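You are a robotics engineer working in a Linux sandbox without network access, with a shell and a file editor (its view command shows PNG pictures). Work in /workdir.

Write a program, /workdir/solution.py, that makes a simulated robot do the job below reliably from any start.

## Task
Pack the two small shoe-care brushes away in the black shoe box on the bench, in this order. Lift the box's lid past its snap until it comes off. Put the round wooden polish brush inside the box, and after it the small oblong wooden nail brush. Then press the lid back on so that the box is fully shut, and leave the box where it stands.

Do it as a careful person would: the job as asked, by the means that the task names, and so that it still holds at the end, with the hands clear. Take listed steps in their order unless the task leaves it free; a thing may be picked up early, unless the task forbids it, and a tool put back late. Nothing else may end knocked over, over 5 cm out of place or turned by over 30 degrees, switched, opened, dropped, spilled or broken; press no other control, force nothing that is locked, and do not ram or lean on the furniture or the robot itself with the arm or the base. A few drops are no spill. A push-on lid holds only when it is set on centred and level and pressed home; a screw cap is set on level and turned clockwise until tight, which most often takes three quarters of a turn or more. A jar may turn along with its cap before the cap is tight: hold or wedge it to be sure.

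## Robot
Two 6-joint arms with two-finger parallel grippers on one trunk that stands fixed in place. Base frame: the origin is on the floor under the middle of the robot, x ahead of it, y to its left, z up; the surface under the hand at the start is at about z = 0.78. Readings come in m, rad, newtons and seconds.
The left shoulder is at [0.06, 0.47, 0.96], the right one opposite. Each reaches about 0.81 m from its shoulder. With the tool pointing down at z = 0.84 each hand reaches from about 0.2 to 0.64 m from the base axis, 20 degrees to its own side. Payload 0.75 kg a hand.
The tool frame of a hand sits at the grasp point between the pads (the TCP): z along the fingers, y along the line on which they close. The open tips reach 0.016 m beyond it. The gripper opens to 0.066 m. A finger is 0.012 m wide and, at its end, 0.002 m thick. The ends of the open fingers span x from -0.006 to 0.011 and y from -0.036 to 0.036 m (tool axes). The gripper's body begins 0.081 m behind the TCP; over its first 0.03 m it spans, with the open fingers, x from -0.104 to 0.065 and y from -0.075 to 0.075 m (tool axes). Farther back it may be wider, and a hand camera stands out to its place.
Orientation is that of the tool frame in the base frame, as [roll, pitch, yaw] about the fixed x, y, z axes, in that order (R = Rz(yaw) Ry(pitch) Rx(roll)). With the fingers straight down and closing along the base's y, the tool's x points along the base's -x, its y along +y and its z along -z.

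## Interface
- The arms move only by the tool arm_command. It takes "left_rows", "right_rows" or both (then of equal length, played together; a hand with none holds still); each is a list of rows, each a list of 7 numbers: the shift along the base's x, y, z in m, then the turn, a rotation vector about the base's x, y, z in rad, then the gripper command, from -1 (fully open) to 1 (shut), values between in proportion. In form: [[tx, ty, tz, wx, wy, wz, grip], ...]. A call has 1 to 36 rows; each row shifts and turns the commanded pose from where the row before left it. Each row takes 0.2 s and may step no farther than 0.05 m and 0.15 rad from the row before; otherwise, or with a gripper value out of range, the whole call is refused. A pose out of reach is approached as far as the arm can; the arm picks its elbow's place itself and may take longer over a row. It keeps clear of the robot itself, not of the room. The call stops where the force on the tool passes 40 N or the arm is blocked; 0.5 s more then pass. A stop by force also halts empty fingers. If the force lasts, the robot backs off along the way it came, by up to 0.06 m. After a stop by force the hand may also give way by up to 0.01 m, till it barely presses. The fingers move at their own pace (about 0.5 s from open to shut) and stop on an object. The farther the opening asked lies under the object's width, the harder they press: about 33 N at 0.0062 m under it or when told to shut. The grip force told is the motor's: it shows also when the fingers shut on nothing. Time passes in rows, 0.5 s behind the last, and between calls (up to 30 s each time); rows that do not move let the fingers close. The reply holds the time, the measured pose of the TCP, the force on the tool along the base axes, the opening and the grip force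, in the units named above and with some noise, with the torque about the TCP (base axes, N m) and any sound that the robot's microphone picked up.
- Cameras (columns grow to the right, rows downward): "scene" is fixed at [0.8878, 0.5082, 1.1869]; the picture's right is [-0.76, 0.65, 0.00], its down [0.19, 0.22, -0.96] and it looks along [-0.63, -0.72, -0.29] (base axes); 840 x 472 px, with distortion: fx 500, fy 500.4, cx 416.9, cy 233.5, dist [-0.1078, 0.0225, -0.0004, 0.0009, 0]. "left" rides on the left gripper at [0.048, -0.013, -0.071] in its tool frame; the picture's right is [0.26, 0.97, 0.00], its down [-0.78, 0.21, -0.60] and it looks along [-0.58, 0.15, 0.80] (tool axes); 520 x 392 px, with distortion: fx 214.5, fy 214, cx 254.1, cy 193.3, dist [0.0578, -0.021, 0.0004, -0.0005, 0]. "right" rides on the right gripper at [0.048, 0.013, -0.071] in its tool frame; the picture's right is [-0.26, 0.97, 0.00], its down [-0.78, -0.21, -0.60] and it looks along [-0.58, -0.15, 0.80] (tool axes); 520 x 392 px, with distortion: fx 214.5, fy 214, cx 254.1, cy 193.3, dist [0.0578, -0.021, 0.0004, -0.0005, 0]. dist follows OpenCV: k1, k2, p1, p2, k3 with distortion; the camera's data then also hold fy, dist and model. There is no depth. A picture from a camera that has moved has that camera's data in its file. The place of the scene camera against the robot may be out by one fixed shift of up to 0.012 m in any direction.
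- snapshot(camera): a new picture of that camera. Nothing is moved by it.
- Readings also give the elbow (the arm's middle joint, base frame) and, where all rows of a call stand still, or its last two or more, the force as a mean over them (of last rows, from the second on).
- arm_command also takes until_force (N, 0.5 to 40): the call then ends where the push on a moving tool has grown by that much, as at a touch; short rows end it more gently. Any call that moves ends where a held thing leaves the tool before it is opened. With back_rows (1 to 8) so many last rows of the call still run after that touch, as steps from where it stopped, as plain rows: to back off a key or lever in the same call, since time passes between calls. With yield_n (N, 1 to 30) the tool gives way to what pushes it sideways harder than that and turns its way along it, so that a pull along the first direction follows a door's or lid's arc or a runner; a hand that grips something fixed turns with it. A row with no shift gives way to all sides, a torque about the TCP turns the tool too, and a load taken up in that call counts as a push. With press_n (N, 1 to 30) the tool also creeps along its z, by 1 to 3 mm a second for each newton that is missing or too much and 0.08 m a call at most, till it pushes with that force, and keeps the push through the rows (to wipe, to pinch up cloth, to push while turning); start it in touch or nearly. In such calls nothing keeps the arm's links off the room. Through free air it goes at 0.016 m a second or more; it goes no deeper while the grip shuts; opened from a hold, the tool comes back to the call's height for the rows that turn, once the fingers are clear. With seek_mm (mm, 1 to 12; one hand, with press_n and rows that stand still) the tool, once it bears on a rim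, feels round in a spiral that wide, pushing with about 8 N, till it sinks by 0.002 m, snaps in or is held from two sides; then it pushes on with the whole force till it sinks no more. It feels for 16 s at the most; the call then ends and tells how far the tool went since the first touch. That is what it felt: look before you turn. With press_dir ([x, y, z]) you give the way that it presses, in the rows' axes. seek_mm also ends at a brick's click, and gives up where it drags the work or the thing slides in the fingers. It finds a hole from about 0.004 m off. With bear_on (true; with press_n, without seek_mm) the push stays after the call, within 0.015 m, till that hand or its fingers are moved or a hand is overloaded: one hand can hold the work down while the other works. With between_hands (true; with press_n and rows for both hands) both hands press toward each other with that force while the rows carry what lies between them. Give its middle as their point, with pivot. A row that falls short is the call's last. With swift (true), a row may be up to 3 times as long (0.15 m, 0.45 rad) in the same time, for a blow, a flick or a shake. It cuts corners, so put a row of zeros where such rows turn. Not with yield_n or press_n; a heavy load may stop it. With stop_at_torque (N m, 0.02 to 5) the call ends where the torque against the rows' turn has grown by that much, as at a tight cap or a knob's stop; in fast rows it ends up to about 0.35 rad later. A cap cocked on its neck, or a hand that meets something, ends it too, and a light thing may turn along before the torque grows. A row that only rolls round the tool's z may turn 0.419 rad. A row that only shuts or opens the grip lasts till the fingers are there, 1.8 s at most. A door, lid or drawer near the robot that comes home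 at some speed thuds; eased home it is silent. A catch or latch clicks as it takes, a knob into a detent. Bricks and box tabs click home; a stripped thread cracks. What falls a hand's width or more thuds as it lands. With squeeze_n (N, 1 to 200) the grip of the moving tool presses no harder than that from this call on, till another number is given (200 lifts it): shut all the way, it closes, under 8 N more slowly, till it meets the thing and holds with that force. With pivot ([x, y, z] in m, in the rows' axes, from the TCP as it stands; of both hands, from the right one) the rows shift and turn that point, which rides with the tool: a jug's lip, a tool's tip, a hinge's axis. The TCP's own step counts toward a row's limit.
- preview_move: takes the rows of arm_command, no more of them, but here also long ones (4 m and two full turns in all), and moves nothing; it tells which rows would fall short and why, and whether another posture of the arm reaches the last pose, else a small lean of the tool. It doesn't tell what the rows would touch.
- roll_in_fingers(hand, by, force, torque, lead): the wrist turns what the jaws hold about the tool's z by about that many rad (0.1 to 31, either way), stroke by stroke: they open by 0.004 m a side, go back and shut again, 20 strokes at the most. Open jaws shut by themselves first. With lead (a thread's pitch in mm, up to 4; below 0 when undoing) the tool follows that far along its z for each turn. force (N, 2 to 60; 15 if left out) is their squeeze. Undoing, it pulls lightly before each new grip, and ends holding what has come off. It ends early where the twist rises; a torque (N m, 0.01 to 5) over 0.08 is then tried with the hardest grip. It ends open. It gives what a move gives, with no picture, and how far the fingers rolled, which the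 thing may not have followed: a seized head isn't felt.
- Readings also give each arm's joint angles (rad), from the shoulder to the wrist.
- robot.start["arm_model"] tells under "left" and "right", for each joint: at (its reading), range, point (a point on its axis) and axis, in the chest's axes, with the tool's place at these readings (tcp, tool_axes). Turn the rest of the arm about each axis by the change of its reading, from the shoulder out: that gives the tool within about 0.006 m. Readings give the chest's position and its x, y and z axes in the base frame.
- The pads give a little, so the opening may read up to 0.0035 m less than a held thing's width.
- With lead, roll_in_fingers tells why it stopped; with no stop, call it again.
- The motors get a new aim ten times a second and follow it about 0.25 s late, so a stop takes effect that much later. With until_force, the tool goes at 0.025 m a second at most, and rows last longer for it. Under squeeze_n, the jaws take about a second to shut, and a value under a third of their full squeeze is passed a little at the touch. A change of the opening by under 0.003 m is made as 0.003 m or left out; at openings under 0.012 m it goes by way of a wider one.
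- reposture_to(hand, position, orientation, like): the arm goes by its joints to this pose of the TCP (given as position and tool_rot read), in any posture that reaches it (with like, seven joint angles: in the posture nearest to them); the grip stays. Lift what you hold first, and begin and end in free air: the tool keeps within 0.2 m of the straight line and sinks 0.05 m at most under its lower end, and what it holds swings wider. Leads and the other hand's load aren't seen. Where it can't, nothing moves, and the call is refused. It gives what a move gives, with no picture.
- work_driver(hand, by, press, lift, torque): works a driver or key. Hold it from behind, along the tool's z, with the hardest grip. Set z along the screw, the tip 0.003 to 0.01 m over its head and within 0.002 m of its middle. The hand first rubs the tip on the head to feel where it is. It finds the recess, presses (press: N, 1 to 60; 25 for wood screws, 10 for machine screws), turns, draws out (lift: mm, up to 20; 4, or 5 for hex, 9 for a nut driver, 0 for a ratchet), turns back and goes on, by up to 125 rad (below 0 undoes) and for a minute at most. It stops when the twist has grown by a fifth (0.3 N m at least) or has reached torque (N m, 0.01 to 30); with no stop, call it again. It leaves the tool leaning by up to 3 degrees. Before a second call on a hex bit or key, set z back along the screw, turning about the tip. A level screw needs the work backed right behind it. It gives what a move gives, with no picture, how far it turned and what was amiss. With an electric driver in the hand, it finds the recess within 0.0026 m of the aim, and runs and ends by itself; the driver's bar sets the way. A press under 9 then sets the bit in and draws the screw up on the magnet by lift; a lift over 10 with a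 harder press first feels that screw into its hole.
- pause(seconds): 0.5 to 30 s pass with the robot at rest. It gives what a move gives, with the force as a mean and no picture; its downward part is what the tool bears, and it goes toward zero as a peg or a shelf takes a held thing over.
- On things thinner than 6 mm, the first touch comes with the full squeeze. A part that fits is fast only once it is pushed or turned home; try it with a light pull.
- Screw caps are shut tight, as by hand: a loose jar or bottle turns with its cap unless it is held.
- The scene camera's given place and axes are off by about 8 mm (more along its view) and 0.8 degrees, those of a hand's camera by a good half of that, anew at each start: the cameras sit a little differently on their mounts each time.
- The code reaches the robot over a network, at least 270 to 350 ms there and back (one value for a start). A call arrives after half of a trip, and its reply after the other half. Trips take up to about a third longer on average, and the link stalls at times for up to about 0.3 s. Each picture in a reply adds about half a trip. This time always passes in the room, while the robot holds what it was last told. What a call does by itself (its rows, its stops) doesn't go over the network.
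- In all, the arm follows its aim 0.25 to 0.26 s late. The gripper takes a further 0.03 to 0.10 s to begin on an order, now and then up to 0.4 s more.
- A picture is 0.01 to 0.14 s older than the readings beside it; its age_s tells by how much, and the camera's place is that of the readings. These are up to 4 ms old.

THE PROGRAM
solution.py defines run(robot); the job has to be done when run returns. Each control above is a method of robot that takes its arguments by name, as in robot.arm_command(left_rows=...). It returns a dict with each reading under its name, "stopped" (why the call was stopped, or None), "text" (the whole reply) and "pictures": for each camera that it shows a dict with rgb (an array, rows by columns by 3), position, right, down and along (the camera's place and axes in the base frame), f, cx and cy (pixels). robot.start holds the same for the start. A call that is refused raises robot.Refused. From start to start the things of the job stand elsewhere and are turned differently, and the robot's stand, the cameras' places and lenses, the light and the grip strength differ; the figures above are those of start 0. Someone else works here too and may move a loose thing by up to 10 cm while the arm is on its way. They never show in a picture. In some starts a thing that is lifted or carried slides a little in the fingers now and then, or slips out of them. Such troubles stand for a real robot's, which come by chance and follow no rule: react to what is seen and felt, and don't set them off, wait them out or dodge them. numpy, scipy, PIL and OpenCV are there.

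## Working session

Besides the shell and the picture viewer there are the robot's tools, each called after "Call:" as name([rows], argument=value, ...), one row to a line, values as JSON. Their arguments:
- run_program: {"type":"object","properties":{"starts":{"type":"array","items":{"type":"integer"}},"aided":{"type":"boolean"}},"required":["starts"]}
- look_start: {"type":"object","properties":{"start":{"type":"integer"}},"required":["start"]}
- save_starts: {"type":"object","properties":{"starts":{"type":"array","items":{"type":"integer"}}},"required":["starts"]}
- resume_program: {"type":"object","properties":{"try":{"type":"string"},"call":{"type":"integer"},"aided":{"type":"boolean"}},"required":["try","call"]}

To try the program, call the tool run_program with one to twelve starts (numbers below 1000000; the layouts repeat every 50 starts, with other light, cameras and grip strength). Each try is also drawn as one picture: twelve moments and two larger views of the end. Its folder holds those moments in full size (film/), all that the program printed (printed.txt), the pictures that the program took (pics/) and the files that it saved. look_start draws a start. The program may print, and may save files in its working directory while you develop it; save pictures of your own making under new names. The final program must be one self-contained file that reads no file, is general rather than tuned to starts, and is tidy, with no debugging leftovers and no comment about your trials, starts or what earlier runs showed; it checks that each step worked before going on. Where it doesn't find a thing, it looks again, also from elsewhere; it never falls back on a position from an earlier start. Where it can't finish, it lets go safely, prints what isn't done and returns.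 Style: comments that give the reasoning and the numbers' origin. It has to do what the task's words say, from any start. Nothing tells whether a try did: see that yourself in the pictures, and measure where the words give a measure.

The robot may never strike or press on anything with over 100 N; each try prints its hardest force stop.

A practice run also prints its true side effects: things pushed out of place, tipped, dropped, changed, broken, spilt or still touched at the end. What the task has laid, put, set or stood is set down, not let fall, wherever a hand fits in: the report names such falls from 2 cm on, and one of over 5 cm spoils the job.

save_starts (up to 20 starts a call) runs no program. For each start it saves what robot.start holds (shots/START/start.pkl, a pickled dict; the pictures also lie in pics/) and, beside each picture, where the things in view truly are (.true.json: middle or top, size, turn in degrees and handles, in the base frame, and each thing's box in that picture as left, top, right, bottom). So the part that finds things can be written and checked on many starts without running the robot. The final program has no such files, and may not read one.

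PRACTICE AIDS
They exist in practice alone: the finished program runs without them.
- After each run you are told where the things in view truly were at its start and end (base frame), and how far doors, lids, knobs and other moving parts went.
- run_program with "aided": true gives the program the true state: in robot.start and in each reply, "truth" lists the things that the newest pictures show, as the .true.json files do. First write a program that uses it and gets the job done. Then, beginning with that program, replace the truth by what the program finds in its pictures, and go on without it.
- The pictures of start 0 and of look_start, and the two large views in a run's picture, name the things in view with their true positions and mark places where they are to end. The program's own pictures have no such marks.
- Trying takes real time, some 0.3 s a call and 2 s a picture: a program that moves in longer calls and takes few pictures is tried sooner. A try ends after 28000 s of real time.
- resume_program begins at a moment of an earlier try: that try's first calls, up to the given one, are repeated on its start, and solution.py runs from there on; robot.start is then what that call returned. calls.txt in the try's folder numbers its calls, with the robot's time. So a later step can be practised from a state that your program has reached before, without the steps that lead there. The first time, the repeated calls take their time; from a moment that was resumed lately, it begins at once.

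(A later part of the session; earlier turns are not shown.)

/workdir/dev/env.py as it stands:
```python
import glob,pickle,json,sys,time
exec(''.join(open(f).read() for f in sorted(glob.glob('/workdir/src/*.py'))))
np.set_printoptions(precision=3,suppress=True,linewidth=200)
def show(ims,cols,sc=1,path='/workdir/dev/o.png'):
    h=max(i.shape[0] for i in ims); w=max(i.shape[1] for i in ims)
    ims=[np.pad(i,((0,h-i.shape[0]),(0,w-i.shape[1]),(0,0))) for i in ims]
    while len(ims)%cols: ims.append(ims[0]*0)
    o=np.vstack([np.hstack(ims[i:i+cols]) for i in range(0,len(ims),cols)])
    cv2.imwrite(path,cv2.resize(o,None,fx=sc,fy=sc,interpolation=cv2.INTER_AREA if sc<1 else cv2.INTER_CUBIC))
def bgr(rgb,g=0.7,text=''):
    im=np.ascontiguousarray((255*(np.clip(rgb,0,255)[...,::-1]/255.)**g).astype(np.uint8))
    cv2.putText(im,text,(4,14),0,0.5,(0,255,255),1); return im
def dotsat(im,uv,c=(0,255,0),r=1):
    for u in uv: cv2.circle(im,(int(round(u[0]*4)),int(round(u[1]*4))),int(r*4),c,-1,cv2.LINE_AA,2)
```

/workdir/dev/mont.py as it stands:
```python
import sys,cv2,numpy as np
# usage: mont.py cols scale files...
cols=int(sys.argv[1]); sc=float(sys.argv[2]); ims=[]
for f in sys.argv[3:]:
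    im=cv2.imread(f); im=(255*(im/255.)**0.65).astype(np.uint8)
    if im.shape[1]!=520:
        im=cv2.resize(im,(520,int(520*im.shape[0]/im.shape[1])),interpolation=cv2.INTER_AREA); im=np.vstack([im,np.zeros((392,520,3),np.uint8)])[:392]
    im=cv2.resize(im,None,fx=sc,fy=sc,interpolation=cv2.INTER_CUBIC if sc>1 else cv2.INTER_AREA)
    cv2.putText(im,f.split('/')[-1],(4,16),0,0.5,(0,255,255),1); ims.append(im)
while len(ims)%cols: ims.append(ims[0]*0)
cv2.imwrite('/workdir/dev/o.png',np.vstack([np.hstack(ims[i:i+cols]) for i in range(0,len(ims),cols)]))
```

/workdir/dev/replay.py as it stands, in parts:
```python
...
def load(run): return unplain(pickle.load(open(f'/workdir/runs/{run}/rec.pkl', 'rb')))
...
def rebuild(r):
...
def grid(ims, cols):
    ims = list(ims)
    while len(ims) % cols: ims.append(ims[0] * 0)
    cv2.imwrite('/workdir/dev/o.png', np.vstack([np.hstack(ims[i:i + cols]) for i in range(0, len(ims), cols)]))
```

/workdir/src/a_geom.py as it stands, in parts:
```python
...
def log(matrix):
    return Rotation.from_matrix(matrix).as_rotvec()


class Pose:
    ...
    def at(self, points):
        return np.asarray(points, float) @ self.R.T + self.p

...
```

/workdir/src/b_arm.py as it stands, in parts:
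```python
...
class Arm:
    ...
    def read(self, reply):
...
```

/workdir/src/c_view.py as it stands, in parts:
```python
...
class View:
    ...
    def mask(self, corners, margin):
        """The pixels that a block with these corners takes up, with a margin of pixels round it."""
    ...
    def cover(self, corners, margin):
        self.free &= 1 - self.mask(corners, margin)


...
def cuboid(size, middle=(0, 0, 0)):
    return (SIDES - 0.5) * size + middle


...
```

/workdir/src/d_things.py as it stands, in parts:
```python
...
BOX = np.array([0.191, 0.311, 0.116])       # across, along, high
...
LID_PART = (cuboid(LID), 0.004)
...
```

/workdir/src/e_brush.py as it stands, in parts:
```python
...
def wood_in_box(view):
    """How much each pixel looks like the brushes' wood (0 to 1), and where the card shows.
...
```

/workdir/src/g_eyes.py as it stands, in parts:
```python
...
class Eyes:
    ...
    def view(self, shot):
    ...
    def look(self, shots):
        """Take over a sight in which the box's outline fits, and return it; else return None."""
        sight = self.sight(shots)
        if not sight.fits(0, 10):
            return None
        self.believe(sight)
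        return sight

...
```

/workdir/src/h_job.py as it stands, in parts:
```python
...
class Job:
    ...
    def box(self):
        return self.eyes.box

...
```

```bash
cd /workdir; cat > dev/lg.sh <<'E'
#!/bin/sh
# compact log: lg.sh run from to
sed -e 's/   */ /g' -e 's/\[ /[/g' -e 's/\. / /g' -e 's/\.\]/]/g' -e 's/ d[lr] \[[^]]*\] [0-9.]*//g' -e 's/<[a-z_]*//' -e 's/ o6[56]\.[0-9]\/0//g' -e 's/ 780-896//' /workdir/runs/$1/log.txt | awk -v a=${2:-0} -v b=${3:-9999} '{n=substr($1,2)+0; if ($1!~/^#/ || (n>=a && n<=b)) print}' | cut -c1-${4:-175}
E
chmod +x dev/lg.sh; dev/lg.sh 020_start12 18 133
```

```text
#18 >> ['heard: pop']
#18 32s pry R[469 -219 872] F[-12 -26 6] o29.9/0 | lid[464 -47 891 y-86 t3 865-917] box[464 -52 845 y-86 t3 780-910]
#19 34s pry R[465 -221 856] F[19 -24 -10] o29.9/0 | lid[465 -50 881 y-88 t0 864-899] box[466 -53 838 y-88 t0]
#20 35s draw_back L[452 128 852] F[14 -7 -8] o0.0/24 R[470 -232 856] F[-10 0 6] o29.9/0 | lid[467 -51 881 y-87 t0 864-899] box[467 -52 838 y-87 t0]
#21 37s draw_back L[450 173 854] F[13 -6 -7] o0.0/23 R[482 -273 856] F[-16 1 7] o29.9/0 | 
#22 41s travel L[351 21 1079] F[-12 20 -11] R[455 -292 904] F[-11 2 6] | 
#24 sight [60, 74] [0.88 0.86] box [464 -50] y2.1 lid/seat [-2 -0 7] [0.3 0.3 0.3] | 
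#25 44s pinch_lid R[471 -238 884] F[-12 -1 7] | 
#26 sight [69] [0.93] box [463 -51] y2.5 | 
#27 46s pinch_lid R[470 -225 884] F[-1 -1 -9] | 
#28 48s pinch_lid R[471 -214 887] F[-3 -2 -6] | lid[467 -47 881 y-87 t0 864-899] box[467 -48 838 y-87 t0]
#30 sight [129] [0.82] box [461 -50] y2.2 | 
#31 51s pinch_lid R[472 -215 887] F[0 -2 -2] o34.8/30 | lid[467 -44 882 y-87 t0 864-901] box[467 -45 838 y-87 t0]
#32 54s lift_lid R[462 -249 952] F[14 1 -9] o34.8/30 | lid[456 -80 973 y-87 t11 920-1027] box[466 -44 838 y-87 t0]
#34 sight [48, 65] [0.8 0.74] box [460 -47] y2.3 lid/seat [-12 -35 94] [9 -6.6 -0.2] | lid[456 -80 974 y-87 t11 920-1027]
#35 57s lift_lid R[460 -248 934] F[-3 -2 4] o34.8/30 | lid[454 -79 951 y-87 t10 900-1002]
#36 58s lift_lid R[462 -247 934] F[4 -1 -8] o34.8/30 | lid[458 -79 951 y-87 t11 900-1002]
#37 60s lift_lid R[463 -247 915] F[-9 -1 5] o34.8/30 | lid[458 -78 932 y-87 t11 879-984]
#38 62s lift_lid R[472 -246 913] F[-14 1 6] o34.8/30 | lid[466 -78 930 y-87 t11 878-982] box[467 -44 838 y-87 t0]
#39 64s lift_lid R[473 -247 900] F[-6 0 5] o34.8/30 | lid[467 -79 917 y-87 t7 876-957]
#40 66s lift_lid R[473 -247 887] F[-7 -2 6] o34.8/30 | lid[468 -78 900 y-87 t6 863-936]
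#41 67s let_lid_go R[474 -247 886] F[-6 0 6] | lid[468 -78 896 y-87 t7 859-932]
#42 69s let_lid_go R[469 -245 887] F[15 0 -10] | 
#43 70s lift_lid R[469 -245 887] F[14 0 -11] | 
#44 72s draw_back R[469 -259 890] F[14 2 -10] | 
#45 74s draw_back R[471 -305 892] F[-12 2 3] | 
#46 76s travel L[356 27 1078] F[-4 4 -4] R[472 -317 908] F[-13 2 6] | 
#48 sight [54, 59] [0.7 0.75] box [463 -45] y3.0 lid/seat [-1 -36 14] [7.2 0.2 0.5] | 
#48 sight [52, 60] [0.7 0.76] box [462 -46] y2.9 lid/seat [-2 -37 15] [7.4 -0.2 0.9] | 
#49 79s pinch_lid R[473 -272 878] F[-13 -2 6] | 
#50 sight [45] [0.58] box [464 -45] y3.1 | 
#51 81s pinch_lid R[475 -254 878] F[-13 -1 7] | 
#52 83s pinch_lid R[474 -238 878] F[-1 -1 -4] | 
#54 sight [113] [0.68] box [464 -45] y3.1 | 
#55 86s pinch_lid R[475 -238 881] F[-2 -1 0] o35.4/30 | lid[468 -77 897 y-87 t7 859-935]
#56 89s slide_lid_aside R[480 -334 883] F[-13 4 8] o34.8/28 | lid[473 -174 897 y-87 t6 861-932]
#57 91s let_lid_go R[480 -335 881] F[-10 4 5] | lid[473 -176 888 y-87 t9 845-932]
#58 93s let_lid_go R[480 -344 863] F[15 -4 -12] | lid[473 -182 884 y-87 t11 837-932]
#59 94s slide_lid_aside R[480 -344 863] F[14 -2 -11] | 
#60 96s draw_back R[479 -361 862] F[-13 4 6] | 
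#61 97s draw_back R[483 -407 863] F[-13 6 5] | 
#62 100s travel L[360 27 1083] F[2 -2 -5] R[484 -420 905] F[-4 1 5] | 
#64 sight [54, 71] [0.93 0.7 ] box [464 -46] y3.1 lid/seat [-1 -140 4] [11.3 1.1 -0.1] | 
#65 104s travel L[246 207 1046] F[8 -12 4] | 
#66 sight [25] [0.93] box [463 -46] y3.0 | 
#66 brushes nail0 [302 201] c0.92 v1.00 roun0 [630 158] c0.48 v1.00
#67 109s travel L[610 167 954] F[-10 5 2] | 
#68 sight [0] [0] box [464 -46] y3.0 | 
#68 brushes roun0 [624 156] c0.64 v0.94 nail2 [689 -50] c0.63 v0.36
#69 117s travel L[622 155 913] F[-26 10 -3] | 
#70 sight [13] [1] box [463 -46] y3.1 | 
#70 brushes roun0 [625 156] c0.62 v0.85
#71 119s pick L[624 157 876] F[4 0 6] | 
#72 sight [13] [1] box [463 -46] y3.0 | 
#72 brushes roun0 [624 155] c0.63 v0.98
#73 122s pick L[624 155 837] F[4 -2 6] o56.9/0 | 
#74 sight [11] [1] box [463 -46] y3.1 | 
#74 brushes roun0 [624 156] c0.48 v1.00
#75 124s pick L[623 155 835] F[-12 6 5] o28.6/30 | round[625 158 811 y-107 t1 780-843]
#76 126s pick L[623 156 868] F[-2 0 -8] o28.6/30 | round[625 159 845 y-107 t1 813-876]
#77 133s travel L[482 7 987] F[-10 10 -1] o28.3/29 | round[489 9 965 y-134 t8 931-1000]
#79 sight [53] [0.61] box [463 -45] y3.0 | round[488 9 962 y-135 t8 927-996]
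#80 135s put L[481 5 983] F[3 -1 -6] o28.3/29 | round[487 7 962 y-134 t8 928-997]
#81 136s put L[480 4 983] F[13 -13 -1] o28.3/30 | round[486 6 962 y-135 t8 928-997]
#82 140s put L[482 6 862] F[-18 17 -1] o28.3/30 | round[485 10 842 y-138 t6 808-876]
#83 141s put L[480 6 842] F[6 -6 4] o28.3/30 | round[483 11 823 y-138 t5 789-856]
#84 143s put L[480 6 842] F[-16 14 0] o42.4/0 | round[483 14 815 y-138 t0 784-846]
#85 146s put L[481 5 1000] F[11 -9 -1] o42.4/0 | 
#86 148s travel L[445 59 977] F[-16 17 -7] | 
#87 sight [70] [0.97] box [463 -44] y3.0 | 
#87 brushes nail1 [396 -58] c0.49 v0.86 roun0 [480 15] c0.83 v1.00
#88 153s travel L[249 201 1043] F[9 -10 3] | 
#89 sight [32] [1] box [463 -44] y2.9 | 
#89 brushes nail0 [302 202] c0.93 v1.00
#90 162s travel L[275 206 889] F[-1 -2 7] | 
#91 sight [17] [0.89] box [463 -43] y2.9 | 
#91 brushes nail0 [304 202] c0.92 v1.00
#92 165s pick L[277 205 852] F[1 -2 6] | 
#93 sight [19] [0.9] box [463 -43] y2.9 | 
#93 brushes nail0 [303 203] c0.92 v1.00
#94 168s pick L[278 203 812] F[2 -2 6] o60.1/0 | 
#95 sight [12] [1] box [463 -43] y2.9 | 
#95 brushes nail0 [302 202] c0.91 v1.00
#96 171s pick L[278 204 811] F[-4 4 4] o35.1/30 | nail[305 203 797 y179 t0 780-814]
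#97 172s pick L[276 203 853] F[1 0 -10] o35.1/30 | nail[304 202 840 y179 t0 822-857]
#98 182s travel L[459 75 973] F[-19 18 -7] o35.1/30 | nail[467 96 956 y-93 t13 929-983]
#100 sight [70] [0.7] box [463 -43] y2.9 | 
#101 184s put L[459 76 978] F[21 -23 5] o35.1/30 | nail[466 97 959 y-94 t14 931-986]
#102 185s put L[457 75 983] F[20 -21 5] o35.1/30 | nail[464 96 963 y-93 t15 935-992]
#103 189s put L[455 80 831] F[-20 19 -1] o35.1/30 | lid[472 -164 884 y-87 t11 837-932] box[464 -25 838 y-87 t0] round[480 33 815 y-137 t0 784-846] nail[459 92 843 y-92 t60 792
#104 190s put L[459 75 819] F[4 -3 4] o35.1/29 | round[481 31 815 y-138 t0 784-846] nail[462 87 830 y-91 t59 780-880]
#105 193s put L[458 76 815] F[-2 1 -2] o48.9/0 | nail[460 90 828 y-87 t56 779-877]
#106 196s put L[460 73 1001] F[0 1 -8] o48.9/0 | 
#107 201s travel L[443 61 979] F[2 -3 6] | 
#108 sight [67] [0.89] box [460 -41] y3.1 | 
#108 brushes nail2 [390 -56] c0.50 v0.88 nail2 [403 -55] c0.43 v0.75 nail0 [475 28] c0.64 v1.00 nail1 [455 128] c0.49 v0.50
#109 205s travel L[360 31 1079] F[2 -2 -7] R[480 -421 907] F[-10 4 5] | 
#111 sight [52, 70] [0.9 0.73] box [461 -41] y3.2 lid/seat [-4 -128 6] [11.2 0.3 0.1] | 
#112 211s travel R[481 -376 892] F[3 0 6] | 
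#114 sight [128] [0.78] box [461 -40] y3.3 | 
#115 214s push_lid R[480 -349 872] F[2 -2 5] o0.0/23 | 
#116 215s push_lid R[480 -347 871] F[14 -2 -6] o0.0/23 | 
#117 222s push_lid R[471 -204 897] F[-13 -6 4] o0.0/24 | lid[464 -27 897 y-87 t6 863-932]
#118 223s draw_back R[471 -219 894] F[17 5 -6] o0.0/23 | lid[464 -25 883 y-87 t0 865-901] nail[460 90 828 y-87 t55 779-877]
#119 225s draw_back R[473 -262 891] F[15 3 -7] o0.0/24 | 
#120 230s travel L[356 33 1078] F[4 -7 4] R[485 -408 904] F[-12 4 6] | 
#122 sight [67, 41] [0.85 0.46] box [461 -33] y3.3 lid/seat [-2 -133 -5] [4.9 1.2 3.1] | 
#122 sight [52, 61] [0.91 0.81] box [462 -36] y3.1 lid/seat [-2 -2 -0] [0.3 -0.6 0.3] | 
#123 236s travel L[330 231 1067] F[8 -8 2] R[455 -33 947] F[3 1 4] o0.0/24 | 
#124 238s press_lid R[458 -38 929] F[1 1 11] o0.0/24 | lid[465 -25 883 y-87 t0 865-901]
#125 239s press_lid R[459 -37 929] F[-15 -15 7] o0.0/24 | nail[460 90 828 y-87 t55 779-876]
#126 >> ['heard: snap']
#126 240s press_lid R[459 -37 928] F[4 4 18] o0.0/24 | lid[465 -25 882 y-87 t0 864-900] box[465 -25 838 y-87 t0] round[482 31 815 y-138 t0 784-846]
#127 241s press_lid R[459 -37 928] F[0 2 18] o0.0/24 | 
#128 243s press_lid R[460 -36 928] F[3 7 29] o0.0/24 | lid[466 -24 882 y-87 t0 864-900] box[466 -24 838 y-87 t0] round[483 32 815 y-138 t0 784-846] nail[462 91 828 y-87 t55 77
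#129 245s press_lid R[460 -41 948] F[-1 -2 -8] o0.0/24 | nail[462 91 828 y-87 t55 779-877]
#130 250s travel L[355 35 1073] F[-10 14 -7] R[466 -277 891] F[-13 0 6] | 
#132 sight [66, 75] [0.88 0.87] box [464 -33] y3.2 lid/seat [-2 -3 0] [0.1 -0.5 0 ] | 
#133 253s leave L[355 35 1075] F[-7 10 -5] R[463 -281 996] F[0 1 -8] | 
#133 !! Done.
end lid[466 -24 882 y-87 t0 864-900] box[466 -24 838 y-87 t0] round[483 32 815 y-138 t0 784-846] nail[462 91 828 y-87 t55 779-877]
```

View /workdir/runs/020_start12/film.png

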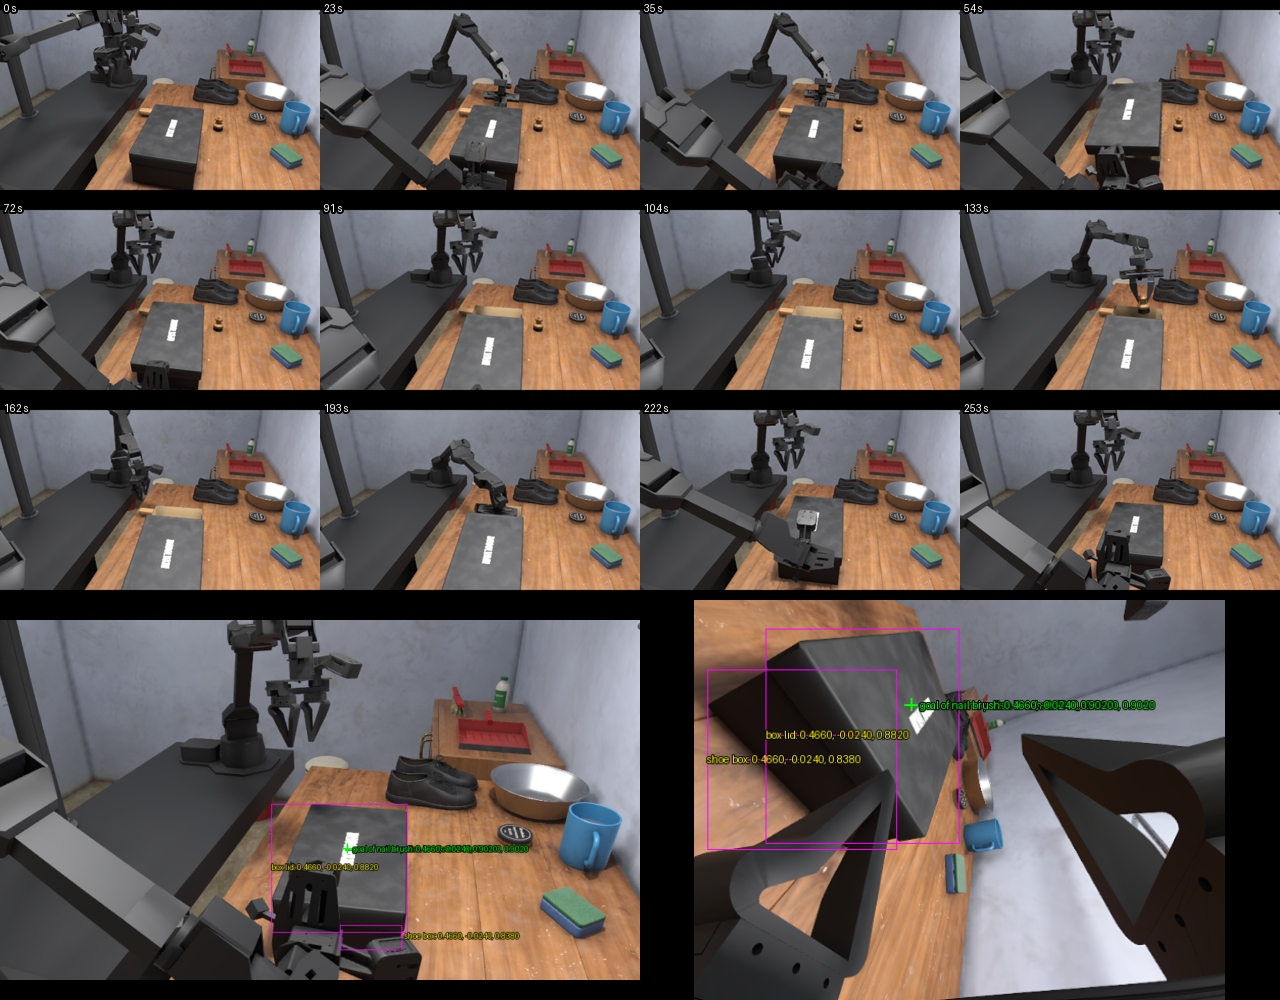

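```bash
cd /workdir; dev/lg.sh 020_start0 4 92 | cut -c1-165
```

```text
#4 13s travel L[507 103 911] F[6 -1 6] R[487 -345 870] F[-1 -1 5] | 
#6 sight [121] [0.78] box [501 -113] y-1.1 | 
#7 15s pry L[504 65 874] F[-18 12 2] o0.0/26 R[496 -295 859] F[-14 -1 6] o30.0/0 | 
#9 sight [122] [0.79] box [500 -112] y-1.0 | 
#10 18s pry L[503 56 864] F[5 0 5] o0.0/26 R[498 -284 858] F[-8 -2 6] o30.0/0 | lid[510 -103 882 y-90 t0 864-900] box[510 -103 838 y-90 t0]
#11 >> ['stopped in row 10 (left hand): the force on the tool passed its limit at 40 N (the readings are from after the stop); the commanded pose is now the measured
#11 21s pry L[505 53 853] F[-2 2 0] o0.0/0 R[501 -284 857] F[-6 -1 1] o30.0/0 | lid[512 -105 882 y-88 t0 864-900] box[512 -105 838 y-88 t0]
#12 23s draw_back L[506 62 856] F[22 -13 -6] o0.0/0 R[505 -295 856] F[2 1 1] o30.0/0 | 
#13 24s draw_back L[508 100 861] F[18 -10 -6] o0.0/0 R[508 -335 857] F[-14 2 4] o30.0/0 | 
#13 !! Setback: stopped in row 10 (left hand): the force on the tool passed its limit at 40 N (the readings are from after the stop)
#14 27s travel L[509 106 930] F[5 -2 6] R[500 -336 880] F[3 0 5] | 
#16 sight [108] [0.78] box [501 -117] y1.3 | 
#17 30s pry L[496 63 877] F[-17 12 3] o0.0/26 R[507 -299 862] F[-16 -1 6] o30.0/0 | 
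#19 sight [119] [0.78] box [501 -116] y1.4 | 
#20 33s pry L[497 52 863] F[-17 14 4] o0.0/26 R[507 -287 857] F[-16 -1 5] o30.0/0 | lid[512 -108 882 y-88 t0 864-900] box[512 -108 838 y-88 t0]
#21 34s pry L[497 52 862] F[-19 14 2] o0.0/25 R[506 -287 858] F[-2 -1 0] o30.0/0 | 
#22 35s pry L[497 50 864] F[11 -3 2] o0.0/25 | lid[512 -109 882 y-88 t0 864-900] box[512 -109 838 y-88 t0]
#23 36s pry L[497 50 863] F[20 -10 -6] o0.0/26 R[506 -288 858] F[-2 -1 -1] o30.0/0 | 
#24 >> ['stopped in row 8 (left hand): the force on the tool passed its limit at 40 N (the readings are from after the stop); the commanded pose is now the measured 
#24 38s pry L[500 48 855] F[8 -4 0] o0.0/0 R[508 -287 855] F[3 -1 0] o30.0/0 | lid[512 -110 882 y-86 t0 864-900] box[512 -110 838 y-86 t0]
#25 40s draw_back L[498 61 854] F[20 -13 -8] o0.0/0 R[508 -300 856] F[-16 2 5] o30.0/0 | 
#26 41s draw_back L[492 103 855] F[18 -10 -7] o0.0/0 R[510 -343 857] F[-16 3 5] o30.0/0 | 
#26 !! Setback: stopped in row 8 (left hand): the force on the tool passed its limit at 40 N (the readings are from after the stop)
#27 44s travel L[494 108 924] F[4 -3 6] R[506 -343 881] F[4 -1 4] | 
#29 sight [106] [0.75] box [501 -121] y3.6 | 
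#30 47s pry L[488 56 874] F[-15 10 3] o0.0/23 R[513 -302 861] F[-16 -1 6] o30.0/0 | 
#32 sight [120] [0.81] box [501 -120] y3.7 | 
#33 50s pry L[491 47 863] F[-17 13 5] o0.0/23 R[514 -293 858] F[-11 -2 6] o30.0/0 | lid[512 -113 882 y-86 t0 864-900] box[512 -113 838 y-86 t0]
#34 51s pry L[490 46 862] F[-13 10 2] o0.0/23 R[513 -292 856] F[-13 -2 5] o30.0/0 | lid[513 -114 882 y-86 t0 864-900] box[513 -114 838 y-86 t0]
#35 52s pry L[491 46 864] F[-18 13 3] o0.0/23 R[513 -292 857] F[-2 -2 -7] o30.0/0 | 
#36 53s pry R[514 -292 857] F[14 -4 -9] o30.0/0 | 
#37 56s pry L[492 42 857] F[-12 32 5] o0.0/23 R[515 -290 856] F[4 -26 -5] o30.0/0 | lid[513 -115 882 y-84 t0 864-900] box[513 -115 838 y-84 t0]
#38 58s pry R[514 -290 863] F[12 -25 -9] o30.0/0 | lid[513 -116 882 y-84 t0 864-900] box[513 -116 838 y-84 t0]
#39 60s pry R[519 -292 870] F[-16 -25 4] o30.0/0 | lid[514 -117 886 y-83 t1 864-908] box[514 -118 842 y-83 t1 780-903]
#40 62s pry R[524 -292 871] F[-19 -25 6] o30.0/0 | lid[516 -117 889 y-82 t3 864-914] box[517 -119 845 y-82 t3 780-910]
#41 >> ['heard: pop']
#41 64s pry R[529 -293 874] F[-20 -28 5] o30.0/0 | lid[520 -115 892 y-82 t4 863-921] box[519 -119 848 y-82 t3 780-916]
#42 66s pry R[523 -293 856] F[26 -27 -9] o30.0/0 | lid[520 -117 881 y-83 t0 864-899] box[521 -119 838 y-83 t0]
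#43 68s draw_back L[485 50 856] F[18 -13 -8] o0.0/23 R[528 -305 857] F[-22 1 6] o30.0/0 | box[520 -118 838 y-83 t0]
#44 69s draw_back L[480 92 858] F[16 -11 -7] o0.0/23 R[544 -345 857] F[-24 3 6] o30.0/0 | 
#45 73s travel L[399 -51 1081] F[-16 27 -14] R[519 -361 909] F[-10 1 6] | 
#47 sight [47, 73] [0.76 0.78] box [511 -123] y6.9 lid/seat [-9 -6 9] [-0.5 0.5 -0.8] | 
#48 76s pinch_lid R[533 -308 884] F[-17 1 7] | 
#49 sight [70] [0.92] box [508 -123] y7.6 | 
#50 78s pinch_lid R[530 -294 880] F[-2 -2 -9] | 
#51 79s pinch_lid R[530 -294 884] F[-1 1 -9] | 
#52 81s pinch_lid R[530 -286 884] F[20 -3 -11] | 
#54 sight [95] [0.75] box [506 -126] y6.7 | 
#55 83s pinch_lid R[531 -286 886] F[12 -2 -2] o34.8/33 | lid[520 -114 884 y-83 t0 865-902] box[520 -114 838 y-83 t0]
#56 87s lift_lid R[527 -327 953] F[6 -1 2] o34.8/33 | lid[517 -156 974 y-83 t11 921-1026]
#58 sight [28, 57] [0.74 0.68] box [507 -124] y6.9 lid/seat [-3 -37 92] [7.4 -7.2 -2.7] | 
#59 90s lift_lid R[527 -325 939] F[-19 3 4] o34.8/33 | lid[511 -156 960 y-81 t11 905-1014]
#60 90s lift_lid R[526 -324 936] F[-15 1 5] o34.8/33 | lid[509 -155 956 y-81 t11 903-1010]
#61 93s lift_lid R[528 -321 907] F[-18 1 6] o34.8/33 | lid[511 -152 927 y-81 t11 874-980]
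#62 94s lift_lid R[538 -322 908] F[-18 2 6] o34.8/33 | lid[521 -153 928 y-81 t11 876-981] box[521 -113 838 y-83 t0]
#63 96s lift_lid R[537 -322 894] F[-18 3 7] o34.8/33 | lid[521 -153 915 y-81 t9 873-957] box[517 -114 838 y-83 t0]
#64 98s lift_lid R[538 -321 882] F[4 -2 4] o34.8/33 | lid[522 -151 898 y-82 t7 859-937] box[518 -114 838 y-82 t0]
#65 100s let_lid_go R[538 -321 881] F[-1 0 4] | lid[523 -151 895 y-82 t7 859-932]
#66 101s let_lid_go R[529 -320 882] F[20 -2 -8] | 
#67 103s lift_lid R[529 -319 882] F[17 -3 -9] | 
#68 104s draw_back R[530 -333 881] F[-18 3 4] | 
#69 106s draw_back R[535 -376 881] F[-19 5 7] | 
#70 108s travel L[402 -61 1079] F[16 -23 10] R[540 -392 903] F[-14 4 5] | 
#72 sight [36, 59] [0.68 0.76] box [507 -123] y7.5 lid/seat [-1 -39 16] [7.2 0.8 0.9] | 
#73 111s pinch_lid R[534 -347 875] F[3 -1 5] | 
#74 sight [45] [0.55] box [510 -123] y7.6 | 
#75 113s slide_lid_aside R[534 -347 874] F[1 0 4] | 
#76 115s draw_back R[537 -362 875] F[-18 4 7] | 
#77 116s draw_back R[543 -406 878] F[-19 6 7] | 
#77 !! Setback: the box is not where it was
#79 sight [97] [0.75] box [512 -121] y7.9 | 
#80 122s travel L[388 225 1022] F[15 -11 3] R[395 -471 1015] F[18 -1 5] | 
#82 sight [125] [0.8] box [515 -118] y7.6 | 
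#82 sight [125] [0.8] box [515 -121] y7.5 | 
#83 129s travel L[411 -55 1077] F[-16 23 -10] R[553 -398 906] F[-19 4 6] | 
#85 sight [34, 59] [0.65 0.81] box [514 -121] y7.4 lid/seat [0 -39 15] [6.7 0 -0.1] | 
#86 132s pinch_lid R[543 -345 874] F[3 0 4] | 
#87 sight [34] [0.42] box [514 -121] y7.4 | 
#88 134s slide_lid_aside R[543 -345 873] F[-3 0 5] | 
#89 136s draw_back R[544 -359 873] F[-19 4 7] | 
#90 137s draw_back R[548 -402 874] F[-19 6 7] | 
#90 !! Setback: the box is not where it was
#92 sight [91] [0.74] box [516 -120] y7.4 | 
end lid[523 -151 895 y-82 t7 859-932] box[518 -114 838 y-82 t0] round[572 146 811 y137 t0 780-842] nail[475 135 797 y118 t0 780-814]
```

```bash
cd /workdir; python3 dev/mont.py 3 1.0 runs/020_start0/v074*right.jpg runs/020_start0/v087*right.jpg runs/020_start12/v050*right.jpg $(ls runs/020_start0/v072*left.jpg|tail -1) $(ls runs/020_start0/v072*right.jpg|tail -1) runs/020_start0/v049*right.jpg
```

```text
(no output)
```

View /workdir/dev/o.png

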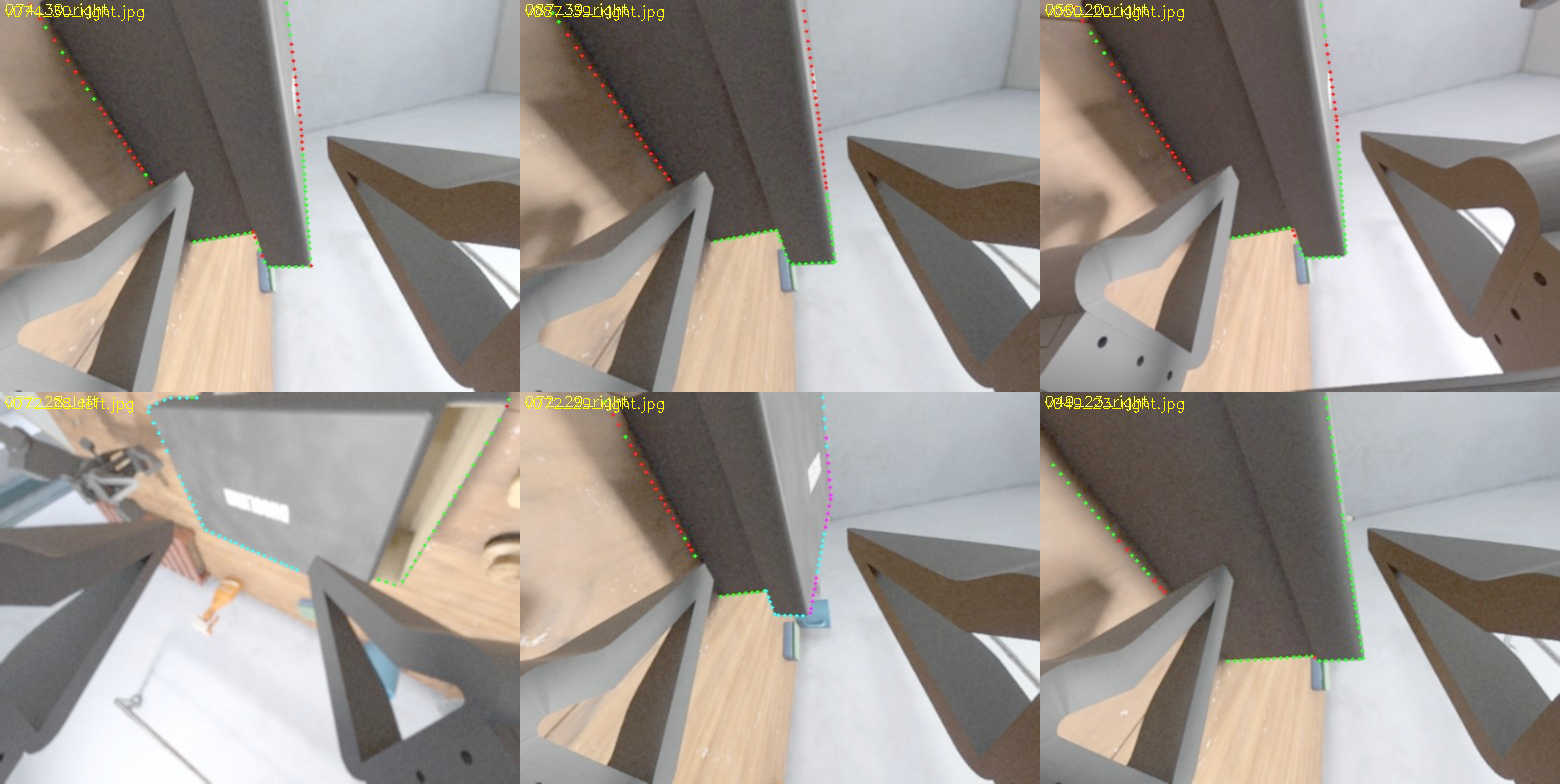

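```bash
cd /workdir; cat > dev/t3.py <<'E'
exec(open('/workdir/dev/replay.py').read())
ims=[]
for a in sys.argv[1:]:
    run,n=a.split(':'); r=[x for x in load(run) if x['n']==int(n)][0]; e,shots,k=rebuild(r); s=e.look(shots); v=e.view(shots[0])
    v.cover((e.box*e.lid).at(LID_PART[0]),3); v.free&=v.mask(e.box.at(cuboid([*BOX[:2]-0.016,0],BOX[2]*Z)),1)
    w,bg=wood_in_box(v)
    red,g,b=np.moveaxis(v.rgb,-1,0); sat=1-b/(red+1)
    f=lambda a,lo,hi: cv2.applyColorMap((np.clip((a-lo)/(hi-lo),0,1)*255).astype(np.uint8),cv2.COLORMAP_TURBO)[:260,60:460]
    ims+=[bgr(v.rgb,.8)[:260,60:460],f(v.hue*v.free,.3,.9),f(sat*v.free,.1,.7),f(w,0,1)]
grid(ims,4)
E
python3 dev/t3.py 020_start12:87 020_start12:108
```

```text
(no output)
```

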